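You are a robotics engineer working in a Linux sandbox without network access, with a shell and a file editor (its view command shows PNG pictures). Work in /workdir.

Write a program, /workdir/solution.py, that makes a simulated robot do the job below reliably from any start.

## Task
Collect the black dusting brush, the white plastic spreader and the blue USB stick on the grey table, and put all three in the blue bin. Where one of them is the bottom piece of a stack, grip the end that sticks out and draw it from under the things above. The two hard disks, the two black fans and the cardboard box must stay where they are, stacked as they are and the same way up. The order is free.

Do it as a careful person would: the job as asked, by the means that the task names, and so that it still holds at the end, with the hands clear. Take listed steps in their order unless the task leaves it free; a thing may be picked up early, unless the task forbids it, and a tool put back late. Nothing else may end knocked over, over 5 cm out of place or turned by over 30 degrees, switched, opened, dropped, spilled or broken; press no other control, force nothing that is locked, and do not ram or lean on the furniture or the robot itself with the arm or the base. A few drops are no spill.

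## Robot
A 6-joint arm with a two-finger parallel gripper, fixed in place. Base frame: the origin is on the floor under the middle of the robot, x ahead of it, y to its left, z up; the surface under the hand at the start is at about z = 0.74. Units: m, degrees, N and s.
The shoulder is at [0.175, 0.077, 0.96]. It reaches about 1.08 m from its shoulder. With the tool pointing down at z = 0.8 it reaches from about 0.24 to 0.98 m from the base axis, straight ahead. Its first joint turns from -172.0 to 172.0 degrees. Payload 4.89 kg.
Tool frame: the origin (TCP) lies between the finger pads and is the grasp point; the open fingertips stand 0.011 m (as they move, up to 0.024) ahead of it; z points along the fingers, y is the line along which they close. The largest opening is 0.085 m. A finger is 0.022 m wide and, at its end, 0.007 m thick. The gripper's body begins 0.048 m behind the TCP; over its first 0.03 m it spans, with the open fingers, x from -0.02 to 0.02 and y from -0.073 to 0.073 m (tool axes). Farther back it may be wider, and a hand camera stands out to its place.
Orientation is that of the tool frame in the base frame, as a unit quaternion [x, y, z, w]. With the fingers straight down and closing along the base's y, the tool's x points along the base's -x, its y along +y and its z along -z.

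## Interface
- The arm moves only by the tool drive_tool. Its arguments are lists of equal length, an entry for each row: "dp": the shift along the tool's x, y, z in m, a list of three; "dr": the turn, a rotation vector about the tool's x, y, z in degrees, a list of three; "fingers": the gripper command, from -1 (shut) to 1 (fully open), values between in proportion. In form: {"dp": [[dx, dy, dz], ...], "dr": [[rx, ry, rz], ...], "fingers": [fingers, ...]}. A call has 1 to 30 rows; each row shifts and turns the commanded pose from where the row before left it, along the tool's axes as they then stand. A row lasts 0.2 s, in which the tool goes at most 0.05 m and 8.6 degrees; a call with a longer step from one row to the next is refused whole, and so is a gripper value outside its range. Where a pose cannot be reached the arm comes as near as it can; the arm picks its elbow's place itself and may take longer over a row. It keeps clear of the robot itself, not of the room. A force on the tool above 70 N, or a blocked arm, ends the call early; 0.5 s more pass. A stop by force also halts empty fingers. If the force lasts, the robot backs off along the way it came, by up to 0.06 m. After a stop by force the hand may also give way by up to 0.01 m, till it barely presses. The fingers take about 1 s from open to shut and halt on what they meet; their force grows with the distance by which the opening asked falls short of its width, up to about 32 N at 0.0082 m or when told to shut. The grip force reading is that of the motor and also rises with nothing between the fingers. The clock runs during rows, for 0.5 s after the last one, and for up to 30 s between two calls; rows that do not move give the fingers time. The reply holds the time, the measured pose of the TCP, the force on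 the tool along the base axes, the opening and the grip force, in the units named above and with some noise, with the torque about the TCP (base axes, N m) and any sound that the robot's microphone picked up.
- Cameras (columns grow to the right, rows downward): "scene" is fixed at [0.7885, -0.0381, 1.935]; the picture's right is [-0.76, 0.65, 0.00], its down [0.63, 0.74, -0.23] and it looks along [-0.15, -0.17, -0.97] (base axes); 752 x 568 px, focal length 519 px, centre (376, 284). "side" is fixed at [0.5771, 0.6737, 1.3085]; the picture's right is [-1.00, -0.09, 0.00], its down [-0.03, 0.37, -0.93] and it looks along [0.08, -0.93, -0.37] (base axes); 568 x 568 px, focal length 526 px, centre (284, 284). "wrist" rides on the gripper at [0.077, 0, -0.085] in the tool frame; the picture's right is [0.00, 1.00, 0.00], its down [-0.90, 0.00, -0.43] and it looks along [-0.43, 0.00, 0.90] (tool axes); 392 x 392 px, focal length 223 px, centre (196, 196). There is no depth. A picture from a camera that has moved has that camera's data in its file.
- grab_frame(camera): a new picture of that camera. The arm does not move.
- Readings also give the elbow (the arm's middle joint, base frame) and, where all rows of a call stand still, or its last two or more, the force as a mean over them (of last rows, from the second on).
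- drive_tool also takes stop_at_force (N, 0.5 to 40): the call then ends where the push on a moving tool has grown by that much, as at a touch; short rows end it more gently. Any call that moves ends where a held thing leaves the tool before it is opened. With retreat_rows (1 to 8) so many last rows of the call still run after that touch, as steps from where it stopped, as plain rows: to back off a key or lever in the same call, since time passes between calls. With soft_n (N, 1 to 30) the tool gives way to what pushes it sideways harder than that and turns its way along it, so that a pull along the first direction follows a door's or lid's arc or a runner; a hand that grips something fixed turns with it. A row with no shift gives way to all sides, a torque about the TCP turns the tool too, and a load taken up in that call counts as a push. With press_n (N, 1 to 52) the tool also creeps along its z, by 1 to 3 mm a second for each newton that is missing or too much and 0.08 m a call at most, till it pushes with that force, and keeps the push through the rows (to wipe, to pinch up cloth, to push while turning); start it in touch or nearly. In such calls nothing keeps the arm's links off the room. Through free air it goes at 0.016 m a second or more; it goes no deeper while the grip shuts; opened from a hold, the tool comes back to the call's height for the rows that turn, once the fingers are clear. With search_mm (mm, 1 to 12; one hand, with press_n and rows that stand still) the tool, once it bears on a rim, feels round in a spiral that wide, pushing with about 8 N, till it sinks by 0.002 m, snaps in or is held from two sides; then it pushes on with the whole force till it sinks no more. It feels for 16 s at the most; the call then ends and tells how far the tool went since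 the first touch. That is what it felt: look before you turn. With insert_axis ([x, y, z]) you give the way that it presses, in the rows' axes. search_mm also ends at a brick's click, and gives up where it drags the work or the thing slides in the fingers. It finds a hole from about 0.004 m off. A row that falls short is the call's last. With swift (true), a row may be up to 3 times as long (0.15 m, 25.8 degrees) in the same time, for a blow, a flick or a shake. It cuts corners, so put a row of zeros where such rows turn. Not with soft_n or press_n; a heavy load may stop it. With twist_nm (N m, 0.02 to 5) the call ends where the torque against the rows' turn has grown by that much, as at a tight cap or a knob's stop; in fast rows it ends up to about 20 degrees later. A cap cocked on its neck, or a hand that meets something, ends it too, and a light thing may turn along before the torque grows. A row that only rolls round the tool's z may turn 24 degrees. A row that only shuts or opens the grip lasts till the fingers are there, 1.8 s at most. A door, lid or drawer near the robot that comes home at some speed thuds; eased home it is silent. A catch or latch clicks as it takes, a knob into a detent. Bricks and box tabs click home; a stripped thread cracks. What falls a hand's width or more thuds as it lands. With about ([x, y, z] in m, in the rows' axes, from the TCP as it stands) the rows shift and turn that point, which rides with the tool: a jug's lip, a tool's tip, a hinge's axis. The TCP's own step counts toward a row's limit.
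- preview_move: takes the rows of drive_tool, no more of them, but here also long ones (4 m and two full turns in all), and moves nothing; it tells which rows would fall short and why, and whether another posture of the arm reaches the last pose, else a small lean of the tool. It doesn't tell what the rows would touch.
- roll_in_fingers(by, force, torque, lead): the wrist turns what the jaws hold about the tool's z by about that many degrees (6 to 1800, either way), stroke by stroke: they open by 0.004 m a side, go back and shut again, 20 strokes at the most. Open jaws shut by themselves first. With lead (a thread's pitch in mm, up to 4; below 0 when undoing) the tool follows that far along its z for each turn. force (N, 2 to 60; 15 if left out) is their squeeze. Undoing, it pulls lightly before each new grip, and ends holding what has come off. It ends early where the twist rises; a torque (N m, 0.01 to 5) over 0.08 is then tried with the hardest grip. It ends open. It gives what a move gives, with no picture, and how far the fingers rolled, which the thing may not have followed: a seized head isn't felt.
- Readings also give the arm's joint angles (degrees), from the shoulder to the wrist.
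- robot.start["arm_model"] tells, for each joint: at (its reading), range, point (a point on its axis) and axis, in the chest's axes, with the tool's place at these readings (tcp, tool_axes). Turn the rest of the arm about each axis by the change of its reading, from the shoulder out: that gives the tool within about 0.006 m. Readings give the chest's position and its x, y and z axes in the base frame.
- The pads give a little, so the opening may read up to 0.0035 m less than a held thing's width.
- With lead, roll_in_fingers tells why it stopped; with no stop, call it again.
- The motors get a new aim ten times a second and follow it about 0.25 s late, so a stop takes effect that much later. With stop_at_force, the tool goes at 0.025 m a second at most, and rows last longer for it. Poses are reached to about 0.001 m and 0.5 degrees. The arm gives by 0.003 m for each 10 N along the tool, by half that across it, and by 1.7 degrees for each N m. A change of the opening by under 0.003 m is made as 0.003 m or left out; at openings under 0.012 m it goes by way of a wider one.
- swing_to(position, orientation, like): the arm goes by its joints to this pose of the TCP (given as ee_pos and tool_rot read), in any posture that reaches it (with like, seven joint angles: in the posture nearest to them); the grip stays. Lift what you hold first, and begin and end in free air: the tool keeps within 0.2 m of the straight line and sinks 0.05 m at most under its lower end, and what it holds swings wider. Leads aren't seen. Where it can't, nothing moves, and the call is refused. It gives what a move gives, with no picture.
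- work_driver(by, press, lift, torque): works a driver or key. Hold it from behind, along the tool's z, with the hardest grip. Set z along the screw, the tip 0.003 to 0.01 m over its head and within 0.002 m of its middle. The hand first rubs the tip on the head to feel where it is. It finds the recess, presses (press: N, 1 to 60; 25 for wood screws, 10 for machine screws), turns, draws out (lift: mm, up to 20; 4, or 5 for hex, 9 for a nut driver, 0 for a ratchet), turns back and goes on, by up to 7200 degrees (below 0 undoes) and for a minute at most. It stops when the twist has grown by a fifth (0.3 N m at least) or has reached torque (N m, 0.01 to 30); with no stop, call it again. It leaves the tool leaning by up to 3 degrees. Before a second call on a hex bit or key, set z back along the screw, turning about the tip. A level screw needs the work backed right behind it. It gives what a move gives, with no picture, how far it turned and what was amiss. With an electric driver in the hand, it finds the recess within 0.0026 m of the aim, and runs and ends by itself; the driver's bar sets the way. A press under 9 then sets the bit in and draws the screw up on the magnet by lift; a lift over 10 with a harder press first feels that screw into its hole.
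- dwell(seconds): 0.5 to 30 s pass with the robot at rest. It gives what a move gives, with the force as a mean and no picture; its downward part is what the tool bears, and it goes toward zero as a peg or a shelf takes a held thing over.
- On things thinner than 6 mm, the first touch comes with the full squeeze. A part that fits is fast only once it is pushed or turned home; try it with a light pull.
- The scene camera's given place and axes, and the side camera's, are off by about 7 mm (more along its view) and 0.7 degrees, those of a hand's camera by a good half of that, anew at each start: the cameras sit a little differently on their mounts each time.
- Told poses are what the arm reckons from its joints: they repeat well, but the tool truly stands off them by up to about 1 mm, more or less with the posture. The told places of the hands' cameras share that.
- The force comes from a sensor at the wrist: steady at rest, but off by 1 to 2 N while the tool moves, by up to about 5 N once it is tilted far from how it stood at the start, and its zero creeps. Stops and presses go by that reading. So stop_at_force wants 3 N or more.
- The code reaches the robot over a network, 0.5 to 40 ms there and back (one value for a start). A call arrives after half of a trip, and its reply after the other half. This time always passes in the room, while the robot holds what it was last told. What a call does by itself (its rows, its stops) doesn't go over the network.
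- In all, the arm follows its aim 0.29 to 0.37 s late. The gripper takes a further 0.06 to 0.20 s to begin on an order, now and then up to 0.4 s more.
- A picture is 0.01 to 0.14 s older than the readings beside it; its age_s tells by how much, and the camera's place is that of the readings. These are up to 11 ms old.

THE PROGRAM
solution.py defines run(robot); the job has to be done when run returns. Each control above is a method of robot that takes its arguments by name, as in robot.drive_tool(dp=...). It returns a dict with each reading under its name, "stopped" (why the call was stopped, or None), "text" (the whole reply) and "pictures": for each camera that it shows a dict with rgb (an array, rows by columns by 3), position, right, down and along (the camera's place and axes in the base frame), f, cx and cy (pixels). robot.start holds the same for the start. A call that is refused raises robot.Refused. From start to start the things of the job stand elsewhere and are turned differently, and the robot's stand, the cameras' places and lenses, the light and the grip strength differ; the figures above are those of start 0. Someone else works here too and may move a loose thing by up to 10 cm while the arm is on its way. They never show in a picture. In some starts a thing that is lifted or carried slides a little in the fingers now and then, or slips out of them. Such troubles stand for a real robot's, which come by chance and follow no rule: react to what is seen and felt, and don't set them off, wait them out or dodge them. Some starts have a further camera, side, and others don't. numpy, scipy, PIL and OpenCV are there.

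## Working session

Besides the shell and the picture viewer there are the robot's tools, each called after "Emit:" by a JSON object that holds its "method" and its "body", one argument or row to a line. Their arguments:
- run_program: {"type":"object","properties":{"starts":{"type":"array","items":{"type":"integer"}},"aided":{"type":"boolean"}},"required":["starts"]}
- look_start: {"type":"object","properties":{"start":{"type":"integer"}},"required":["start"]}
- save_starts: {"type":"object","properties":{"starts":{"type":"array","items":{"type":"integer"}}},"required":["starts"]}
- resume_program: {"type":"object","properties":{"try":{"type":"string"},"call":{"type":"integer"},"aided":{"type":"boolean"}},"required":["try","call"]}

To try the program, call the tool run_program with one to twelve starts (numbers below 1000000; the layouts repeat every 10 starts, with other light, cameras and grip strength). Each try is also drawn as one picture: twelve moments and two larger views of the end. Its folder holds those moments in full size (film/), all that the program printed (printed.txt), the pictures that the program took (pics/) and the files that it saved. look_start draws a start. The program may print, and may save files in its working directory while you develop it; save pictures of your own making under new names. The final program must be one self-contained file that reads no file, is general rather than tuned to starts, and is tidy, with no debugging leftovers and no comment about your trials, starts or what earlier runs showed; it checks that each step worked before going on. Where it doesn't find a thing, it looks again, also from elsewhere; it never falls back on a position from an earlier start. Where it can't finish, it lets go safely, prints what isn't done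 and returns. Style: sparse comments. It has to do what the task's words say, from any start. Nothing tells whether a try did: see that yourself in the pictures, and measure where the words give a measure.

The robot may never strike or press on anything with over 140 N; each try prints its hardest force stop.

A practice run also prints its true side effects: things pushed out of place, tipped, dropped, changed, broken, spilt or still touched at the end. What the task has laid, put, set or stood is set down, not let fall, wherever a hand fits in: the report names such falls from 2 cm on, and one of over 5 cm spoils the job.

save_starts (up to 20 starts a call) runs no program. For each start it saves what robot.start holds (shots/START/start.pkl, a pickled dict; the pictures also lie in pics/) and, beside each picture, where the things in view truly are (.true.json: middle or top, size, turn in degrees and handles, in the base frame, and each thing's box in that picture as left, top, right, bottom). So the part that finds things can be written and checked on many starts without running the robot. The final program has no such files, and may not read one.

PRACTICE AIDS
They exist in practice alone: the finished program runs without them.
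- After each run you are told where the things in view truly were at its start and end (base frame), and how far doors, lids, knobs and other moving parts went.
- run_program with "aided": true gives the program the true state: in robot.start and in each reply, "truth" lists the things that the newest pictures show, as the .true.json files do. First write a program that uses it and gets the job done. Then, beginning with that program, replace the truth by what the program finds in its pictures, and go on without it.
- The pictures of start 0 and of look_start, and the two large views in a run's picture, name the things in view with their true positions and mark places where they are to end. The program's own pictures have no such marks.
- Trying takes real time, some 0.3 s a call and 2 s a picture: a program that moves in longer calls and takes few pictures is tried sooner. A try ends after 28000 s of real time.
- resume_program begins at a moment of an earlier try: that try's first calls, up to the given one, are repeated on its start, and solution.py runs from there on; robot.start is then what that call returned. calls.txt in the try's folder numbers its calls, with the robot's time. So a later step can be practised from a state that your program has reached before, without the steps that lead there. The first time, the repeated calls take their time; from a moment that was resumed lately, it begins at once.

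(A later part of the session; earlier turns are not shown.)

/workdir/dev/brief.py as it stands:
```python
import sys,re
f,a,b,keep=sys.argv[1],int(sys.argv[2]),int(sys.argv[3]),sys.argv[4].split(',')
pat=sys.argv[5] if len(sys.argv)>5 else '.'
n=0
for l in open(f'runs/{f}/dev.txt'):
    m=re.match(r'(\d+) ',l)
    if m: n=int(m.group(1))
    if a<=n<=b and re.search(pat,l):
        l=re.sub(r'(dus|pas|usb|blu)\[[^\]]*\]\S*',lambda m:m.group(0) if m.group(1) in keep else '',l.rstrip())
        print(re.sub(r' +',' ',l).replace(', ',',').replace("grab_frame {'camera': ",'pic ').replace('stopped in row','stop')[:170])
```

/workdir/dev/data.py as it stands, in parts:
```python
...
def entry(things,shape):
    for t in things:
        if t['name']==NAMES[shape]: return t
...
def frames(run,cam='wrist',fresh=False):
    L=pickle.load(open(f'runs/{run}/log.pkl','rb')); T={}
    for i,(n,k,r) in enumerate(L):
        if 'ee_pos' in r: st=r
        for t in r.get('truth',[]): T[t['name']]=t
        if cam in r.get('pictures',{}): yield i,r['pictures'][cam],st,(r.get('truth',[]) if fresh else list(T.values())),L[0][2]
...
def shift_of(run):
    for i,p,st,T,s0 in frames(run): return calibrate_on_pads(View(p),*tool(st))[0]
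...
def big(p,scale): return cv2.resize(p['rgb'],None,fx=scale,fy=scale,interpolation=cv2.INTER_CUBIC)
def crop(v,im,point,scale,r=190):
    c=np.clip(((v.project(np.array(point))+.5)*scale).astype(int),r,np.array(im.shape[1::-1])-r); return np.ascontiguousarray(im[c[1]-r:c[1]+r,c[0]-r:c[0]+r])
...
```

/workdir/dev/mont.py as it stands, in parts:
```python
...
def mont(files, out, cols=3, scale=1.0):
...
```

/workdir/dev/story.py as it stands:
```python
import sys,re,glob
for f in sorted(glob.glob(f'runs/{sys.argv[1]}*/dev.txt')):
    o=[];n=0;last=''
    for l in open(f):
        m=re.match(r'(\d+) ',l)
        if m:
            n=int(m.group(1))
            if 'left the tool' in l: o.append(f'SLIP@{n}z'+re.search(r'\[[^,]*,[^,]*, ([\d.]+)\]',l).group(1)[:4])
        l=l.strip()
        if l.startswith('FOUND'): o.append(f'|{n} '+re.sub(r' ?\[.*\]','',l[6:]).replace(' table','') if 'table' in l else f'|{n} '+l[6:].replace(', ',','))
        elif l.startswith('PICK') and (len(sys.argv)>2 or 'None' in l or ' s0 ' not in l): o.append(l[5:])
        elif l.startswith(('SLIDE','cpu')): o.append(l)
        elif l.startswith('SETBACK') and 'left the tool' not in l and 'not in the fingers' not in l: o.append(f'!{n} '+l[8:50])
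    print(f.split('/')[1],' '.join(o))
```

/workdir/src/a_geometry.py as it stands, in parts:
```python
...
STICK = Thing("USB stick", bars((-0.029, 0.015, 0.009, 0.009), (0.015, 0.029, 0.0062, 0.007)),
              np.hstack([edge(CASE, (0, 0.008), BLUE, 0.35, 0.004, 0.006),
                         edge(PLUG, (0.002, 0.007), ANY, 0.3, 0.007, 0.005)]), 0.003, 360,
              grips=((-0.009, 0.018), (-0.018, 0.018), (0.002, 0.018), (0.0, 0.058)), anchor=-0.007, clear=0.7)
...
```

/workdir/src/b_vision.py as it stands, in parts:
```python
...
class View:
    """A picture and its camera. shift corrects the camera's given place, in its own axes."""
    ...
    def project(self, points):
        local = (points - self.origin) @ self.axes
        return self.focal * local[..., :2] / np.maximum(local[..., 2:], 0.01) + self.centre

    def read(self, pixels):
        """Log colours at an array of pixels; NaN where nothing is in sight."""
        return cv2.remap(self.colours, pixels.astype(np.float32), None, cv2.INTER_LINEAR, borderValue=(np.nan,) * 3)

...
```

```bash
cd /workdir && python3 dev/story.py 019_ p; grep -E "left the tool|held" runs/019_start544/dev.txt | sed -E 's/(dus|usb|blu)\[[^ ]* [^ ]* [^ ]*//g' | cut -c1-170 | head -70
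```

```text
019_start100 |5 USB -0.009 h180 p16 s0 o0.04 d0.014 c0.6 |24 USB BIN [-16,-14] 38 laid |26 spr -0.017 h180 p8 s0 o0.03 d0.040 c0.3 SLIP@43z0.77 |48 spr BIN [46,17] -61 laid |50 dus -0.028 h0 p8 s0 o0.043 d0.018 c0.2 SLIP@61z0.93 |64 dus -0.028 h0 p8 s0 o0.043 d0.000 c0.2 SLIP@73z0.93 |76 dus -0.028 h0 p8 s0 o0.043 d0.000 c0.2 |94 dus BIN [-21,10] -148 laid cpu 17
019_start544 |6 USB -0.009 h180 p16 s0 o0.04 d0.014 c0.6 SLIP@17z0.93 |22 USB -0.009 h180 p16 s0 o0.04 d0.000 c0.6 |40 USB BIN [-5,24] -82 laid |42 spr -0.017 h180 p8 s0 o0.03 d0.040 c0.3 SLIP@54z0.93 |57 spr BIN [48,1] 10 -0.003 h0 p16 s45 o0.044 d0.000 c24.0 SLIP@67z0.82 |70 spr BIN [43,5] 23 0.029 h0 p24 s12 o0.032 d0.000 c12.5 SLIP@79z0.82 |82 spr BIN [42,6] 24 0.029 h0 p24 s12 o0.032 d0.000 c18.5 SLIP@91z0.81 |94 spr BIN [45,3] 23 None SLIDE True |105 spr BIN [56,24] 24 -0.017 h0 p24 s12 o0.024 d0.000 c4.5 SLIP@115z0.87 |119 spr BIN [54,29] 36 -0.017 h0 p24 s12 o0.035 d0.000 c2.5 |138 spr BIN [-63,18] 132 laid |140 dus -0.028 h180 p8 s0 o0.043 d0.020 c0.2 |159 dus BIN [20,2] -34 laid cpu 21
  held USB [-3, 0, 6] 0 0
  held USB [-3, -1, 5] 0 0
  held USB [-3, 0, 5] 0 0
17 46.0 rows 22  [0.761, -0.1254, 0.9359] [0.4, -0.5, 1.1] 0.0 24.7 stopped in row 13: the held thing left the tool;    pas[0.565, -0.255, 0.743]-135/0 
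  held USB [-3, 0, 6] 0 0
  held USB [-3, -1, 5] 0 0
  held USB [-2, 0, 5] 7 7
  held USB [-3, -1, 6] 7 7
  held USB [-3, -1, 5] 7 7
  held spr [-4, 0, 4] 0 0
  held spr [-3, 0, 3] 14 14
  held spr [-4, 0, 3] 14 14
  held spr [-4, 0, 3] 14 14
54 121.8 rows 14  [0.9933, -0.0056, 0.9338] [0.4, -0.6, 1.0] 0.0 29.2 stopped in row 14: the held thing left the tool;    pas[0.98, -0.025, 0.746]-67/0 
67 154.2 rows 9  [0.9753, -0.022, 0.8293] [0.2, -0.5, 1.1] 0.0 29.1 stopped in row 3: the held thing left the tool;     pas[0.973, -0.023, 0.746]-54/0 
79 177.1 rows 9  [0.9872, -0.0432, 0.8243] [0.4, -0.8, 1.5] 0.0 28.0 stopped in row 3: the held thing left the tool;     pas[0.974, -0.022, 0.746]-54/0 
91 200.2 rows 9  [0.988, -0.0427, 0.8176] [0.4, -0.7, 1.1] 0.0 26.4 stopped in row 3: the held thing left the tool;     pas[0.971, -0.025, 0.746]-54/0 
  held spr [3, 1, 4] 1 0
115 268.4 rows 9  [0.9832, -0.0143, 0.8732] [0.4, -0.8, 0.7] 0.0 27.6 stopped in row 5: the held thing left the tool;     pas[1.0, -0.029, 0.746]-41/0 
  held spr [2, 1, 4] 0 0
  held spr [2, 1, 3] 0 0
  held spr [3, 0, 3] 23 23
  held spr [3, 1, 4] 10 10
  held spr [3, 0, 3] 10 10
  held spr [2, 0, 4] 9 10
  held dus [-1, 0, 5] 0 0
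  held dus [-2, 0, 4] 1 1
  held dus [-2, 0, 5] 1 1
  held dus [-2, 0, 4] 10 10
  held dus [-2, 0, 5] 10 10
  held dus [-2, 0, 5] 10 10
```

```bash
cd /workdir && python3 dev/brief.py 019_start544 56 116 pas '^[0-9]+ [0-9]|held|PICK|FOUND|near err' | grep -v "fit W bin" | cut -c1-150 | head -90
```

```text
56 126.1 rows 8 [0.8914,0.0058,1.0329] [-0.1,-0.4,0.1] 0.0849 0.1 pas[0.98,-0.025,0.746]-67/0 
 fit W fans [0.516,-0.322,0.74,0.814] 0.89/0.41 near err 7 -10 2 dz 12
 FOUND spr BIN [48,1] 10
 PICK -0.003 h0 p16 s45 o0.044 d0.000 c24.0
58 133.7 rows 30 [0.9484,-0.0109,0.9675] [-0.1,-0.3,0.8] 0.0441 0.2 pas[0.98,-0.025,0.746]-67/0 
59 137.7 rows 17 [0.9758,-0.0185,0.9345] [0.1,-0.6,0.9] 0.0441 0.2 pas[0.98,-0.025,0.746]-67/0 
60 144.4 rows 30 G [0.9742,-0.0193,0.7877] [1.1,-0.3,1.5] 0.0441 0.1 pas[0.977,-0.026,0.746]-67/0 
61 145.5 rows 2 G [0.9744,-0.0193,0.7879] [1.2,-0.3,1.1] 0.0441 0.1 pas[0.977,-0.026,0.746]-67/0 
 fit W spreader [0.976,-0.025,0.744,5.132] 0.92/0.90 near err -1 1 1 dz 0
63 146.8 rows 3 [0.9755,-0.0225,0.7863] [0.1,-0.8,1.0] 0.0441 0.0 pas[0.977,-0.026,0.746]-67/0 
64 150.1 rows 15 G [0.9751,-0.023,0.7675] [0.8,-0.7,1.8] 0.0444 0.3 stop 14: the force on the tool changed pas[0.973,-0.028,0.746]-68/0 
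65 151.3 rows 3 [0.9751,-0.022,0.7705] [0.2,-0.4,0.6] 0.0444 0.1 pas[0.973,-0.028,0.746]-68/0 
66 153.2 rows 1 [0.9753,-0.022,0.7743] [-1.3,-0.5,7.5] 0.0 25.5 pas[0.974,-0.023,0.746]-54/0 
67 154.2 rows 9 [0.9753,-0.022,0.8293] [0.2,-0.5,1.1] 0.0 29.1 stop 3: the held thing left the tool; pas[0.973,-0.023,0.746]-54/0 
68 156.3 rows 1 [0.9752,-0.022,0.8293] [0.3,-0.6,0.6] 0.0852 0.0 pas[0.973,-0.023,0.746]-54/0 
69 158.6 rows 8 [0.898,0.0481,1.0337] [0.2,-0.2,0.2] 0.0852 0.0 pas[0.973,-0.023,0.746]-54/0 
 FOUND spr BIN [43,5] 23
 PICK 0.029 h0 p24 s12 o0.032 d0.000 c12.5
71 161.4 rows 7 [0.9888,-0.0412,0.9345] [0.0,-1.1,1.3] 0.0324 0.1 pas[0.973,-0.023,0.746]-54/0 
72 168.1 rows 30 G [0.9892,-0.0412,0.7869] [0.3,-0.9,1.4] 0.0324 0.1 pas[0.973,-0.023,0.746]-54/0 
73 169.2 rows 2 G [0.9892,-0.0412,0.787] [0.2,-1.1,1.3] 0.0324 0.1 pas[0.973,-0.023,0.746]-54/0 
 fit W spreader [0.973,-0.022,0.744,5.347] 0.93/1.00 near err -0 1 0 dz 0
75 170.5 rows 3 [0.988,-0.0433,0.7872] [0.5,-0.5,1.4] 0.0324 0.0 pas[0.973,-0.023,0.746]-54/0 
76 173.4 rows 15 G [0.9874,-0.0433,0.7693] [0.6,-1.0,1.9] 0.0324 0.1 stop 12: the force on the tool changed pas[0.973,-0.023,0.746]-54/0 
77 174.7 rows 3 [0.9875,-0.0432,0.771] [0.1,-0.8,1.1] 0.0324 0.1 pas[0.973,-0.023,0.746]-54/0 
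78 176.2 rows 1 [0.9874,-0.0432,0.7713] [0.4,-0.6,2.1] 0.0 26.6 pas[0.974,-0.022,0.746]-54/0 
79 177.1 rows 9 [0.9872,-0.0432,0.8243] [0.4,-0.8,1.5] 0.0 28.0 stop 3: the held thing left the tool; pas[0.974,-0.022,0.746]-54/0 
80 179.2 rows 1 [0.9872,-0.0434,0.8242] [0.3,-1.1,1.2] 0.0849 0.0 pas[0.974,-0.022,0.746]-54/0 
81 181.7 rows 9 [0.8933,0.0443,1.0334] [0.3,-0.3,0.4] 0.0849 0.2 pas[0.974,-0.022,0.746]-54/0 
 FOUND spr BIN [42,6] 24
 PICK 0.029 h0 p24 s12 o0.032 d0.000 c18.5
83 184.7 rows 7 [0.9908,-0.0401,0.9348] [0.3,-0.5,1.2] 0.0324 0.1 pas[0.974,-0.022,0.746]-54/0 
84 191.3 rows 30 G [0.9907,-0.0405,0.7868] [0.1,-0.9,1.4] 0.0324 0.1 pas[0.974,-0.022,0.746]-54/0 
85 192.4 rows 2 G [0.9908,-0.0405,0.787] [0.2,-0.9,1.5] 0.0324 0.0 pas[0.974,-0.022,0.746]-54/0 
 fit W spreader [0.973,-0.021,0.744,5.359] 0.93/1.00 near err -1 1 1 dz 0
87 193.7 rows 3 [0.9886,-0.0421,0.7879] [0.2,-0.8,1.2] 0.0324 0.0 pas[0.974,-0.022,0.746]-54/0 
88 196.8 rows 15 G [0.9886,-0.0421,0.7693] [0.7,-1.0,1.8] 0.0324 0.0 stop 12: the force on the tool changed pas[0.974,-0.022,0.746]-54/0 
89 198.1 rows 3 [0.9883,-0.0428,0.7708] [0.5,-0.8,1.1] 0.0324 0.1 pas[0.974,-0.022,0.746]-54/0 
90 199.3 rows 1 [0.9882,-0.0426,0.7711] [0.4,-0.3,2.3] 0.0 25.7 pas[0.971,-0.025,0.746]-54/0 
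91 200.2 rows 9 [0.988,-0.0427,0.8176] [0.4,-0.7,1.1] 0.0 26.4 stop 3: the held thing left the tool; pas[0.971,-0.025,0.746]-54/0 
92 202.3 rows 1 [0.988,-0.0428,0.8179] [0.5,-0.7,1.2] 0.0852 0.1 pas[0.971,-0.025,0.746]-54/0 
93 204.8 rows 9 [0.893,0.0446,1.0333] [-0.2,-0.4,0.6] 0.0852 0.0 pas[0.971,-0.025,0.746]-54/0 
 FOUND spr BIN [45,3] 23
 PICK None
95 211.1 rows 1 [0.8931,0.0445,1.0333] [-0.1,-0.4,0.4] 0.0 25.7 pas[0.971,-0.025,0.746]-54/0 
96 217.8 rows 30 [0.9503,-0.001,0.9658] [0.3,-0.3,0.8] 0.0 25.9 pas[0.971,-0.025,0.746]-54/0 
97 221.6 rows 16 [0.9769,-0.0212,0.9353] [0.4,-0.7,0.9] 0.0 25.5 pas[0.971,-0.025,0.746]-54/0 
98 228.3 rows 30 G [0.9789,-0.0204,0.7905] [0.1,-0.6,0.7] 0.0 26.0 pas[0.971,-0.025,0.746]-54/0 
99 229.2 rows 1 G [0.979,-0.0204,0.7907] [0.1,-0.6,0.8] 0.0 25.3 pas[0.971,-0.025,0.746]-54/0 
100 232.2 rows 16 G [0.9777,-0.0198,0.7738] [0.7,-0.7,1.6] 0.0 25.9 stop 12: the force on the tool changed pas[0.971,-0.025,0.746]-54/0 
101 234.7 rows 9 [1.0041,-0.0264,0.7737] [-0.2,-0.7,2.5] 0.0 25.7 pas[0.996,-0.032,0.746]-54/0 
102 236.9 rows 8 [1.0036,-0.0271,0.9038] [0.2,-0.2,0.4] 0.0 26.0 pas[0.996,-0.032,0.746]-54/0 
103 239.0 rows 1 [1.0036,-0.027,0.9038] [0.4,-0.4,0.2] 0.0849 0.0 pas[0.996,-0.032,0.746]-54/0 
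104 241.3 rows 8 [0.8884,0.0016,1.0329] [0.0,-0.5,0.4] 0.0849 0.1 pas[0.996,-0.032,0.746]-54/0 
 fit W fans [0.516,-0.322,0.74,0.812] 0.89/0.41 near err 7 -10 2 dz 12
 FOUND spr BIN [56,24] 24
 PICK -0.017 h0 p24 s12 o0.024 d0.000 c4.5
106 248.4 rows 30 [0.9541,-0.0084,0.9629] [0.4,-0.4,1.1] 0.024 0.0 pas[0.996,-0.032,0.746]-54/0 
107 251.9 rows 14 [0.9795,-0.0125,0.9353] [0.3,-1.1,1.3] 0.024 0.1 pas[0.996,-0.032,0.746]-54/0 
108 258.6 rows 30 G [0.9798,-0.0124,0.7874] [0.5,-1.1,1.5] 0.024 0.0 pas[0.996,-0.032,0.746]-54/0 
109 259.7 rows 2 G [0.9797,-0.0125,0.7873] [0.6,-1.1,1.8] 0.024 0.1 pas[0.996,-0.032,0.746]-54/0 
 fit W spreader [0.995,-0.03,0.744,5.353] 0.92/1.00 near err -1 2 1 dz 0
111 261.0 rows 3 [0.9824,-0.0138,0.7874] [0.4,-0.8,1.2] 0.024 0.0 pas[0.996,-0.032,0.746]-54/0 
112 264.0 rows 15 G [0.9832,-0.0151,0.7699] [0.3,-0.8,2.1] 0.024 0.1 stop 12: the force on the tool changed pas[0.996,-0.032,0.746]-54/0 
113 265.3 rows 3 [0.9824,-0.0142,0.7701] [0.3,-0.8,1.3] 0.024 0.2 pas[0.996,-0.032,0.746]-54/0 
114 266.9 rows 1 [0.9824,-0.0142,0.7703] [0.2,-1.0,2.1] 0.0081 35.7 pas[1.0,-0.028,0.747]-40/1 
 held spr [3,1,4] 1 0
115 268.4 rows 9 [0.9832,-0.0143,0.8732] [0.4,-0.8,0.7] 0.0 27.6 stop 5: the held thing left the tool; pas[1.0,-0.029,0.746]-41/0 
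116 270.1 rows 5 [0.9831,-0.0142,0.9356] [0.4,-0.9,0.9] 0.0 27.4 pas[1.0,-0.029,0.746]-41/0 
```

```bash
cd /workdir && cat > dev/t_grips.py <<'E'
import re,glob,collections,sys
R=collections.defaultdict(list)
for f in sorted(glob.glob('runs/*/dev.txt')):
    if int(f[5:8])<int(sys.argv[1]): continue
    th=None;pk=None;state=0
    for l in open(f):
        s=l.strip()
        if s.startswith('FOUND'): th=s.split()[1][:3]; inb='BIN' in s; pk=None
        elif s.startswith('PICK') and 'None' not in s:
            m=re.match(r'PICK (\S+) \S+ p(\S+) s(\S+) o(\S+)',s)
            if m: pk=(float(m[1]),abs(int(m[2])),abs(int(m[3]))); state=0
        elif pk:
            m=re.match(r'(\d+) \S+ rows (\d+) +G? ?\[[^\]]*\] \[[^\]]*\] (\S+) (\S+) (.*)',s)
            if not m: continue
            o,ff=float(m[3]),float(m[4])
            if state==0 and m[2]=='1' and ff>15:
                if o<.003: R[th,pk[0],pk[2]].append(f'MISS(p{pk[1]} {f[5:-8]}@{m[1]})'); pk=None
                else: state=1
            elif state==1:
                R[th,pk[0],pk[2]].append('ok' if o>.003 else f'lost(p{pk[1]} {f[5:-8]}@{m[1]})'); pk=None
for k in sorted(R): print(k,R[k].count('ok'),'ok',*[x for x in R[k] if x!='ok'])
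E
python3 dev/t_grips.py 0; python3 - <<'E'
import json
for t in json.load(open('/workdir/shots/0/pics/000_scene.true.json')) if isinstance(json.load(open('/workdir/shots/0/pics/000_scene.true.json')),list) else json.load(open('/workdir/shots/0/pics/000_scene.true.json'))['things']:
    if t['name'][:4] in('past','usb ','dust'): print(t)
E
```

```text
('USB', -0.018, 0) 3 ok
('USB', -0.018, 12) 2 ok
('USB', -0.009, 0) 46 ok lost(p8 014_start8@30) lost(p16 017_start41@28)
('USB', -0.009, 12) 3 ok
('USB', -0.009, 15) 1 ok
('USB', -0.009, 24) 2 ok
('USB', -0.009, 35) 1 ok
('USB', 0.002, 12) 2 ok
('dus', -0.06, 24) 1 ok
('dus', -0.045, 0) 0 ok lost(p16 017_start44@287)
('dus', -0.028, 0) 51 ok lost(p8 016_start38@120) lost(p8 017_start44@323) lost(p24 017_start47@220) lost(p8 019_start100@73)
('dus', -0.028, 45) 1 ok
('dus', -0.01, 0) 1 ok
('dus', -0.01, 24) 1 ok
('dus', 0.032, 0) 1 ok
('dus', 0.032, 12) 1 ok
('dus', 0.032, 35) 0 ok lost(p24 014_start8@189)
('spr', -0.028, 12) 1 ok
('spr', -0.017, 0) 51 ok lost(p8 014_start0@185) lost(p24 017_start41@92)
('spr', -0.017, 12) 4 ok lost(p24 019_start544@115)
('spr', -0.017, 15) 1 ok
('spr', -0.017, 24) 1 ok lost(p16 014_start8@89)
('spr', -0.017, 35) 2 ok
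('spr', -0.003, 24) 1 ok
('spr', -0.003, 45) 0 ok MISS(p16 019_start544@66)
('spr', 0.029, 12) 0 ok MISS(p24 014_start9@70) MISS(p24 019_start544@78) MISS(p24 019_start544@90)
('spr', 0.029, 24) 0 ok MISS(p16 016_start35@78)
{'name': 'dusting brush', 'centre': [0.692, -0.467, 0.744], 'size': [0.155, 0.032, 0.008], 'yaw': -135.0, 'tilt': 0, 'foot_top_z': [0.74, 0.748], 'box': [284, 213, 301, 275]}
{'name': 'paste spreader', 'centre': [0.53, -0.29, 0.743], 'size': [0.082, 0.016, 0.005], 'yaw': -135.0, 'tilt': 0, 'foot_top_z': [0.74, 0.745], 'box': [386, 244, 391, 273]}
{'name': 'usb stick', 'centre': [0.403, -0.559, 0.744], 'size': [0.058, 0.018, 0.009], 'yaw': -135.0, 'tilt': 0, 'foot_top_z': [0.74, 0.749], 'box': [355, 137, 364, 159]}
```

```bash
cd /workdir && cat dev/t_inbin.py; cat dev/t_false.py; python3 - <<'E'
exec(open('dev/data.py').read())
ims=[]
for run in ('014_start0','014_start3','017_start44'):
    sh=shift_of(run); k=0
    for i,p,st,T,s0 in frames(run,fresh=True):
        e=entry(T,STICK)
        if e and 45<e['tilt']<135:
            v=View(p,sh); q=v.project(np.array(e['centre']))
            print(run,i,e['centre'],e['yaw'],q.round(),round(st['opening'],3),round(st['ee_pos'][2],2))
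            if (q>40).all() and (q<330).all() and k<3: ims.append(crop(v,big(p,4),e['centre'],4,150)); k+=1
mont(ims,'/tmp/m.png',5)
E
```

```text
exec(open('dev/data.py').read())
th={'u':STICK,'s':SPREADER,'b':BRUSH}[sys.argv[1]]; N=int(sys.argv[2]); rng=np.random.default_rng(1); res=[]; t0=time.time()
for n in range(N):
    i=n%10; s=pickle.load(open(f'shots/{i}/start.pkl','rb')); K=Kinematics(s); T=json.load(open(f'shots/{i}/pics/000_scene.true.json'))['things']
    poses={sh:truth(T,sh) for sh in FIXTURES}; b=poses[BIN]; table=np.array([*b[:2],.74,0]); laid=[]
    for o in THINGS[:THINGS.index(th)]:
        g=Grip(o,*o.grips[0],np.pi,.2); pl=plan_placing(K,g,b,laid); Ro=pl.rotation@g.rotation.T; c=pl.position-Ro@g.position
        laid.append((o,np.append(to_world(b,c*(1,1,0))+(0,0,.004),b[3]+np.arctan2(Ro[1,0],Ro[0,0])))); poses[o]=laid[-1][1]
    while True:
        l=np.array([*rng.uniform(-1,1,2)*BIN_INSIDE,.004,rng.uniform(-np.pi,np.pi)])
        if (np.abs(to_world(l,th.corners)[:,:2])<BIN_INSIDE).all(): break
    pose=np.append(to_world(b,l[:3]),b[3]+l[3]); out='fail'; way=''
    for k in range(4):
        p=plan_pick(K,th,pose,poses,laid+[(th,pose)],[])
        if p: out=f'{way}:c{pick_costs(K,p,pose,poses)[0]:.0f}s{np.degrees(p.skew):.0f}'; break
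        sl=plan_slide(K,th,pose,poses,table)
        if not sl: out=f'NO{k}'; break
        way+='s'; pose=pose+np.append(sl[2],0)
    e=to_local(b,pose[:3])
    res.append(out+(f'(L{i} {l[0]*1e3:.0f},{l[1]*1e3:.0f},{np.degrees(l[3]):.0f}->{e[0]*1e3:.0f},{e[1]*1e3:.0f})' if out[0] in 'fN' else ''))
print(th.name,' '.join(res),round(time.time()-t0))
exec(open('dev/data.py').read())
pre=sys.argv[1:]; false={t:[] for t in THINGS}; true={t:[] for t in THINGS}; ims=[]
for f in sorted(sum([glob.glob(f'runs/{p}*/log.pkl') for p in pre],[])):
    run=f.split('/')[1]; sh=shift_of(run); seen=[]; table=None
    for i,p,st,T,s0 in frames(run):
        if table is None: table=View(s0['pictures']['scene']).find(TABLE, grid(np.zeros(4), 1.2, 1.2, TABLE.grain), TABLE_Z).pose
        pos,R,o=tool(st)
        if i==0 or pos[2]<1.0 or o<.08 or any(np.linalg.norm(pos-q)<.04 for q in seen) or len(seen)>9: continue
        seen.append(pos); v=View(p,sh); v.hide_hand(pos,R,o); poses={s:truth(T,s) for s in FIXTURES}
        if any(x is None for x in poses.values()): continue
        for t in THINGS:
            tp=truth(T,t); places=grid(table,*(TABLE.size[:2]-.02),t.grain)
            if tp is None: continue
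            if abs(tp[2]-.74)<.002 and np.linalg.norm(tp[:2]-v.origin[:2])<.16:
                s=v.without(poses).find_thing(t,places,TABLE_Z); true[t].append((round(float(s.score),2),round(float(s.share),2),int(offset(t,s.pose,tp)*1e3)))
            h=copy(v); h.colours=v.colours.copy(); h.hide(to_world(tp,t.corners*1.3))
            s=h.without(poses).find_thing(t,places,TABLE_Z); false[t].append((round(float(s.score),2),round(float(s.share),2),int(np.linalg.norm(s.pose[:2]-v.origin[:2])*100)))
            if s.score>t.clear-.04:
                im=big(p,2); marks(h,p,t,s.pose,im,2); ims.append(crop(v,im,s.pose[:3],2,110))
for t in THINGS: print(t.name,len(false[t]),sorted(false[t])[-6:],'\n   true',len(true[t]),sorted(true[t])[:6])
if ims: mont(ims[:18],f'/tmp/m{pre[0]}.png',6)
014_start0 33 [0.968, -0.151, 0.753] -171.0 [207.  94.] 0.085 1.03
014_start0 36 [0.968, -0.151, 0.753] -171.0 [208.  94.] 0.085 1.03
014_start0 38 [0.968, -0.151, 0.753] -171.0 [243. 178.] 0.085 1.0
014_start0 40 [0.968, -0.151, 0.753] -171.0 [207.  95.] 0.085 1.03
014_start0 42 [0.968, -0.151, 0.753] -171.0 [253.  52.] 0.085 1.03
014_start0 44 [0.968, -0.151, 0.753] -171.0 [208.  93.] 0.085 1.03
014_start0 46 [0.968, -0.151, 0.753] -171.0 [116.  78.] 0.085 1.04
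014_start0 48 [0.968, -0.151, 0.753] -171.0 [205.  92.] 0.085 1.03
014_start0 50 [0.968, -0.151, 0.753] -171.0 [155. 188.] 0.085 1.03
014_start0 52 [0.968, -0.151, 0.753] -171.0 [448. 356.] 0.085 1.04
014_start0 55 [0.968, -0.151, 0.753] -171.0 [413. 317.] 0.085 1.04
014_start0 58 [0.968, -0.151, 0.753] -171.0 [331. 298.] 0.085 1.04
014_start0 61 [0.968, -0.151, 0.753] -171.0 [234. 316.] 0.085 1.04
014_start0 64 [0.968, -0.151, 0.753] -171.0 [255. 219.] 0.085 1.04
014_start0 67 [0.968, -0.151, 0.753] -171.0 [430.  -1.] 0.085 1.04
014_start0 70 [0.968, -0.151, 0.753] -171.0 [ 883. -267.] 0.085 1.04
014_start0 73 [0.968, -0.151, 0.753] -171.0 [  348. -2102.] 0.04 0.84
014_start0 77 [0.968, -0.151, 0.753] -171.0 [ 1615. -4147.] 0.085 1.04
014_start0 80 [0.968, -0.151, 0.753] -171.0 [221. 116.] 0.085 1.03
014_start0 82 [0.968, -0.151, 0.753] -171.0 [-341.    1.] 0.085 1.03
014_start0 84 [0.968, -0.151, 0.753] -171.0 [-330.   -0.] 0.085 1.03
014_start0 86 [0.968, -0.151, 0.753] -171.0 [-359.  175.] 0.085 1.03
014_start0 88 [0.968, -0.151, 0.753] -171.0 [-392.  146.] 0.085 1.03
014_start0 91 [0.968, -0.151, 0.753] -171.0 [-366.   77.] 0.085 1.03
014_start0 94 [0.968, -0.151, 0.753] -171.0 [222. 115.] 0.085 1.03
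014_start0 96 [0.968, -0.151, 0.753] -171.0 [-340.   -0.] 0.085 1.03
014_start0 98 [0.968, -0.151, 0.753] -171.0 [-339.   -5.] 0.085 1.03
014_start0 100 [0.968, -0.151, 0.753] -171.0 [-353.  173.] 0.085 1.03
014_start0 102 [0.968, -0.151, 0.753] -171.0 [-395.  150.] 0.085 1.03
014_start0 105 [0.968, -0.151, 0.753] -171.0 [-378.   73.] 0.085 1.03
014_start0 108 [0.968, -0.151, 0.753] -171.0 [221. 117.] 0.085 1.03
014_start0 110 [0.968, -0.151, 0.753] -171.0 [-349.   -2.] 0.085 1.04
014_start0 112 [0.968, -0.151, 0.753] -171.0 [-334.   -1.] 0.085 1.03
014_start0 114 [0.968, -0.151, 0.753] -171.0 [-361.  172.] 0.085 1.03
014_start0 116 [0.968, -0.151, 0.753] -171.0 [-387.  149.] 0.085 1.03
014_start0 119 [0.968, -0.151, 0.753] -171.0 [-366.   75.] 0.085 1.03
014_start0 122 [0.968, -0.151, 0.753] -171.0 [221. 116.] 0.085 1.03
014_start0 124 [0.968, -0.151, 0.753] -171.0 [-349.   -2.] 0.085 1.03
014_start0 126 [0.968, -0.151, 0.753] -171.0 [-326.   -1.] 0.085 1.03
014_start0 128 [0.968, -0.151, 0.753] -171.0 [-358.  172.] 0.085 1.03
014_start0 130 [0.968, -0.151, 0.753] -171.0 [-395.  147.] 0.085 1.03
014_start0 133 [0.968, -0.151, 0.753] -171.0 [-372.   78.] 0.085 1.03
014_start0 136 [0.968, -0.151, 0.753] -171.0 [224. 116.] 0.085 1.04
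014_start0 138 [0.968, -0.151, 0.753] -171.0 [-350.   -2.] 0.085 1.03
014_start0 140 [0.968, -0.151, 0.753] -171.0 [-332.   -1.] 0.085 1.03
014_start0 142 [0.968, -0.151, 0.753] -171.0 [-349.  172.] 0.085 1.03
014_start0 144 [0.968, -0.151, 0.753] -171.0 [-405.  145.] 0.085 1.03
014_start0 147 [0.968, -0.151, 0.753] -171.0 [-360.   81.] 0.085 1.03
014_start0 150 [0.968, -0.151, 0.753] -171.0 [223. 115.] 0.085 1.03
014_start0 152 [0.968, -0.151, 0.753] -171.0 [-350.   -4.] 0.085 1.03
014_start0 154 [0.968, -0.151, 0.753] -171.0 [-328.    1.] 0.085 1.03
014_start0 156 [0.968, -0.151, 0.753] -171.0 [-356.  173.] 0.085 1.03
014_start0 158 [0.968, -0.151, 0.753] -171.0 [-402.  145.] 0.085 1.03
014_start0 161 [0.968, -0.151, 0.753] -171.0 [ -35. -273.] 0.085 1.03
014_start0 165 [0.968, -0.151, 0.753] -171.0 [ 2264. -3221.] 0.03 0.78
014_start0 176 [0.968, -0.151, 0.753] -171.0 [257. 222.] 0.085 1.04
014_start0 180 [0.968, -0.151, 0.753] -171.0 [328. 421.] 0.03 0.78
014_start0 189 [0.968, -0.151, 0.753] -171.0 [254. 219.] 0.085 1.04
014_start0 193 [0.968, -0.151, 0.753] -171.0 [514. 331.] 0.03 0.78
014_start0 197 [0.968, -0.151, 0.753] -171.0 [332. 162.] 0.085 1.04
014_start0 201 [0.968, -0.151, 0.753] -171.0 [480. 375.] 0.031 0.78
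014_start0 208 [0.968, -0.151, 0.753] -171.0 [233. 178.] 0.008 0.93
014_start0 215 [0.967, -0.154, 0.753] -171.0 [209.  94.] 0.085 1.03
014_start0 217 [0.967, -0.154, 0.753] -171.0 [ 73. 267.] 0.085 1.04
014_start0 222 [0.967, -0.154, 0.753] -171.0 [ 146. -406.] 0.043 0.78
014_start0 232 [0.967, -0.154, 0.753] -171.0 [ 272. -310.] 0.085 1.04
014_start0 236 [0.967, -0.154, 0.753] -171.0 [  -8. -290.] 0.043 0.78
014_start0 247 [0.989, -0.162, 0.753] -148.0 [231. 105.] 0.085 1.03
014_start0 252 [0.989, -0.162, 0.753] -148.0 [251. 238.] 0.044 0.79
014_start0 258 [0.989, -0.162, 0.753] -148.0 [204.  79.] 0.085 1.03
014_start0 262 [0.989, -0.162, 0.753] -148.0 [254. 236.] 0.045 0.79
014_start0 268 [0.989, -0.163, 0.753] -148.0 [204.  77.] 0.085 1.03
014_start0 272 [0.989, -0.163, 0.753] -148.0 [256. 236.] 0.045 0.79
014_start0 278 [0.989, -0.163, 0.753] -148.0 [204.  77.] 0.085 1.03
014_start0 282 [0.989, -0.163, 0.753] -148.0 [143. 219.] 0.037 0.79
014_start0 288 [0.989, -0.163, 0.753] -148.0 [233. 105.] 0.085 1.03
014_start0 293 [0.989, -0.163, 0.753] -148.0 [264. 264.] 0.044 0.79
014_start0 299 [0.989, -0.163, 0.753] -148.0 [204.  78.] 0.085 1.03
014_start0 303 [0.989, -0.163, 0.753] -148.0 [255. 236.] 0.044 0.79
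014_start3 70 [0.959, 0.038, 0.753] 173.0 [214.  97.] 0.085 1.03
014_start3 73 [0.959, 0.038, 0.753] 173.0 [213.  96.] 0.085 1.03
014_start3 75 [0.959, 0.038, 0.753] 173.0 [240. 179.] 0.085 1.02
014_start3 77 [0.959, 0.038, 0.753] 173.0 [215.  95.] 0.085 1.03
014_start3 79 [0.959, 0.038, 0.753] 173.0 [263.  72.] 0.085 1.03
014_start3 81 [0.959, 0.038, 0.753] 173.0 [213.  95.] 0.085 1.03
014_start3 83 [0.959, 0.038, 0.753] 173.0 [136. 175.] 0.085 1.03
014_start3 85 [0.959, 0.038, 0.753] 173.0 [425. 374.] 0.085 1.04
014_start3 88 [0.959, 0.038, 0.753] 173.0 [418. 333.] 0.085 1.04
014_start3 91 [0.959, 0.038, 0.753] 173.0 [356. 303.] 0.085 1.04
014_start3 94 [0.959, 0.038, 0.753] 173.0 [260. 303.] 0.085 1.04
014_start3 98 [0.959, 0.038, 0.753] 173.0 [ 505. -406.] 0.085 1.04
014_start3 100 [0.959, 0.038, 0.753] 173.0 [ 1380. -1390.] 0.085 1.04
014_start3 103 [0.959, 0.038, 0.753] 173.0 [  5043. -12069.] 0.085 1.04
014_start3 107 [0.959, 0.038, 0.753] 173.0 [  108. -2113.] 0.04 0.84
014_start3 112 [0.959, 0.038, 0.753] 173.0 [223. 121.] 0.085 1.03
014_start3 114 [0.959, 0.038, 0.753] 173.0 [-417.   15.] 0.085 1.03
014_start3 117 [0.959, 0.038, 0.753] 173.0 [222. 121.] 0.085 1.03
014_start3 119 [0.959, 0.038, 0.753] 173.0 [-283.  110.] 0.085 1.04
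014_start3 121 [0.959, 0.038, 0.753] 173.0 [-341.  -45.] 0.085 1.03
014_start3 123 [0.959, 0.038, 0.753] 173.0 [-403.  107.] 0.085 1.03
014_start3 125 [0.959, 0.038, 0.753] 173.0 [-311.  226.] 0.085 1.03
014_start3 128 [0.959, 0.038, 0.753] 173.0 [-416.   18.] 0.085 1.03
014_start3 131 [0.959, 0.038, 0.753] 173.0 [224. 119.] 0.085 1.03
014_start3 133 [0.959, 0.038, 0.753] 173.0 [-285.  107.] 0.085 1.03
014_start3 135 [0.959, 0.038, 0.753] 173.0 [-328.  -39.] 0.085 1.03
014_start3 137 [0.959, 0.038, 0.753] 173.0 [-406.  111.] 0.085 1.03
014_start3 139 [0.959, 0.038, 0.753] 173.0 [-315.  227.] 0.085 1.03
014_start3 142 [0.959, 0.038, 0.753] 173.0 [-415.   17.] 0.085 1.03
014_start3 145 [0.959, 0.038, 0.753] 173.0 [223. 121.] 0.085 1.03
014_start3 147 [0.959, 0.038, 0.753] 173.0 [-289.  108.] 0.085 1.03
014_start3 149 [0.959, 0.038, 0.753] 173.0 [-323.  -38.] 0.085 1.03
014_start3 151 [0.959, 0.038, 0.753] 173.0 [-422.  108.] 0.085 1.03
014_start3 153 [0.959, 0.038, 0.753] 173.0 [-309.  224.] 0.085 1.03
014_start3 156 [0.959, 0.038, 0.753] 173.0 [-431.   17.] 0.085 1.03
014_start3 159 [0.959, 0.038, 0.753] 173.0 [225. 119.] 0.085 1.03
014_start3 161 [0.959, 0.038, 0.753] 173.0 [-277.  111.] 0.085 1.03
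014_start3 163 [0.959, 0.038, 0.753] 173.0 [-337.  -44.] 0.085 1.03
014_start3 165 [0.959, 0.038, 0.753] 173.0 [-411.  111.] 0.085 1.03
014_start3 167 [0.959, 0.038, 0.753] 173.0 [-310.  225.] 0.085 1.03
014_start3 170 [0.959, 0.038, 0.753] 173.0 [-421.   15.] 0.085 1.03
014_start3 173 [0.959, 0.038, 0.753] 173.0 [222. 121.] 0.085 1.04
014_start3 175 [0.959, 0.038, 0.753] 173.0 [-285.  110.] 0.085 1.03
014_start3 177 [0.959, 0.038, 0.753] 173.0 [-327.  -40.] 0.085 1.03
014_start3 179 [0.959, 0.038, 0.753] 173.0 [-410.  111.] 0.085 1.03
014_start3 181 [0.959, 0.038, 0.753] 173.0 [-309.  226.] 0.085 1.03
014_start3 184 [0.959, 0.038, 0.753] 173.0 [-423.   13.] 0.085 1.03
014_start3 187 [0.959, 0.038, 0.753] 173.0 [221. 122.] 0.085 1.03
014_start3 189 [0.959, 0.038, 0.753] 173.0 [-278.  109.] 0.085 1.03
014_start3 191 [0.959, 0.038, 0.753] 173.0 [-342.  -45.] 0.085 1.03
014_start3 193 [0.959, 0.038, 0.753] 173.0 [-404.  112.] 0.085 1.03
014_start3 195 [0.959, 0.038, 0.753] 173.0 [-308.  222.] 0.085 1.03
014_start3 198 [0.959, 0.038, 0.753] 173.0 [ -49. -243.] 0.085 1.03
014_start3 202 [0.959, 0.038, 0.753] 173.0 [ 1429. -5571.] 0.03 0.78
014_start3 215 [0.959, 0.038, 0.753] 173.0 [223. 121.] 0.085 1.03
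014_start3 219 [0.959, 0.038, 0.753] 173.0 [198. 346.] 0.047 0.79
014_start3 227 [0.959, 0.038, 0.753] 173.0 [186. 189.] 0.008 0.94
014_start3 234 [0.961, 0.037, 0.753] 173.0 [214.  94.] 0.085 1.03
014_start3 236 [0.961, 0.037, 0.753] 173.0 [116. 306.] 0.085 1.04
014_start3 241 [0.961, 0.037, 0.753] 173.0 [-1781. -4147.] 0.043 0.78
014_start3 253 [0.962, 0.035, 0.753] 174.0 [225. 121.] 0.085 1.03
014_start3 263 [0.962, 0.035, 0.753] 174.0 [225. 119.] 0.085 1.03
014_start3 273 [0.962, 0.035, 0.753] 174.0 [225. 120.] 0.085 1.03
014_start3 283 [0.962, 0.035, 0.753] 174.0 [225. 120.] 0.085 1.03
014_start3 293 [0.962, 0.035, 0.753] 174.0 [226. 120.] 0.085 1.03
014_start3 303 [0.962, 0.035, 0.753] 174.0 [225. 120.] 0.085 1.03
014_start3 313 [0.962, 0.035, 0.753] 174.0 [225. 121.] 0.085 1.03
014_start3 323 [0.962, 0.035, 0.753] 174.0 [224. 121.] 0.085 1.03
014_start3 333 [0.962, 0.035, 0.753] 174.0 [225. 119.] 0.085 1.03
014_start3 343 [0.962, 0.035, 0.753] 174.0 [225. 120.] 0.085 1.03
014_start3 353 [0.962, 0.035, 0.753] 174.0 [225. 120.] 0.085 1.03
014_start3 363 [0.962, 0.035, 0.753] 174.0 [226. 119.] 0.085 1.03
014_start3 373 [0.962, 0.035, 0.753] 174.0 [225. 119.] 0.085 1.03
014_start3 383 [0.962, 0.035, 0.753] 174.0 [225. 119.] 0.085 1.03
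014_start3 393 [0.962, 0.035, 0.753] 174.0 [225. 120.] 0.085 1.03
014_start3 404 [0.962, 0.035, 0.753] 174.0 [ 241. -198.] 0.085 1.03
017_start44 22 [0.66, -0.261, 0.749] 32.0 [124. 124.] 0.085 1.04
017_start44 25 [0.66, -0.261, 0.749] 32.0 [192. 110.] 0.085 1.04
017_start44 27 [0.66, -0.261, 0.749] 32.0 [486. 129.] 0.085 1.03
017_start44 29 [0.66, -0.261, 0.749] 32.0 [210. 142.] 0.085 1.04
017_start44 31 [0.66, -0.261, 0.749] 32.0 [111.  72.] 0.085 1.04
017_start44 33 [0.66, -0.261, 0.749] 32.0 [125. 219.] 0.085 1.04
017_start44 35 [0.66, -0.261, 0.749] 32.0 [192. 224.] 0.085 1.04
017_start44 37 [0.66, -0.261, 0.749] 32.0 [193. 112.] 0.085 1.04
017_start44 39 [0.66, -0.261, 0.749] 32.0 [326. 331.] 0.085 1.04
017_start44 42 [0.66, -0.261, 0.749] 32.0 [294. 271.] 0.085 1.04
017_start44 45 [0.66, -0.261, 0.749] 32.0 [205. 228.] 0.085 1.04
017_start44 47 [0.66, -0.261, 0.749] 32.0 [194. 112.] 0.085 1.04
017_start44 50 [0.66, -0.261, 0.749] 32.0 [ 24. 160.] 0.085 1.04
017_start44 52 [0.66, -0.261, 0.749] 32.0 [198. 112.] 0.085 1.04
017_start44 55 [0.66, -0.261, 0.749] 32.0 [  52. -145.] 0.085 1.04
017_start44 58 [0.66, -0.261, 0.749] 32.0 [274. 121.] 0.085 1.04
017_start44 60 [0.66, -0.261, 0.749] 32.0 [195. 115.] 0.085 1.04
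017_start44 63 [0.66, -0.261, 0.749] 32.0 [340. 269.] 0.085 1.04
017_start44 66 [0.66, -0.261, 0.749] 32.0 [357. 262.] 0.085 1.04
017_start44 68 [0.66, -0.261, 0.749] 32.0 [224. 198.] 0.085 1.04
017_start44 70 [0.66, -0.261, 0.749] 32.0 [312. 199.] 0.085 1.04
017_start44 72 [0.66, -0.261, 0.749] 32.0 [220. 175.] 0.085 1.04
017_start44 75 [0.66, -0.261, 0.749] 32.0 [195. 114.] 0.085 1.04
017_start44 77 [0.66, -0.261, 0.749] 32.0 [484. 128.] 0.085 1.03
017_start44 79 [0.66, -0.261, 0.749] 32.0 [210. 141.] 0.085 1.04
017_start44 81 [0.66, -0.261, 0.749] 32.0 [110.  72.] 0.085 1.04
017_start44 83 [0.66, -0.261, 0.749] 32.0 [125. 220.] 0.085 1.04
017_start44 85 [0.66, -0.261, 0.749] 32.0 [194. 223.] 0.085 1.04
017_start44 87 [0.66, -0.261, 0.749] 32.0 [193. 111.] 0.085 1.04
017_start44 89 [0.66, -0.261, 0.749] 32.0 [326. 331.] 0.085 1.04
017_start44 92 [0.66, -0.261, 0.749] 32.0 [295. 271.] 0.085 1.04
017_start44 95 [0.66, -0.261, 0.749] 32.0 [204. 227.] 0.085 1.04
017_start44 97 [0.66, -0.261, 0.749] 32.0 [195. 110.] 0.085 1.04
017_start44 100 [0.66, -0.261, 0.749] 32.0 [ 26. 161.] 0.085 1.04
017_start44 102 [0.66, -0.261, 0.749] 32.0 [199. 110.] 0.085 1.04
017_start44 105 [0.66, -0.261, 0.749] 32.0 [  51. -147.] 0.085 1.04
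017_start44 108 [0.66, -0.261, 0.749] 32.0 [272. 124.] 0.085 1.04
017_start44 110 [0.66, -0.261, 0.749] 32.0 [194. 114.] 0.085 1.04
017_start44 113 [0.66, -0.261, 0.749] 32.0 [387. 232.] 0.085 1.04
017_start44 115 [0.66, -0.261, 0.749] 32.0 [193. 123.] 0.085 1.04
017_start44 118 [0.66, -0.261, 0.749] 32.0 [406. 223.] 0.085 1.04
017_start44 120 [0.66, -0.261, 0.749] 32.0 [247. 187.] 0.085 1.04
017_start44 122 [0.66, -0.261, 0.749] 32.0 [312. 198.] 0.085 1.04
017_start44 126 [0.66, -0.261, 0.749] 32.0 [194. 245.] 0.04 0.78
017_start44 130 [0.66, -0.261, 0.749] 32.0 [194. 119.] 0.085 1.04
017_start44 134 [0.66, -0.261, 0.749] 32.0 [186. 203.] 0.041 0.78
```

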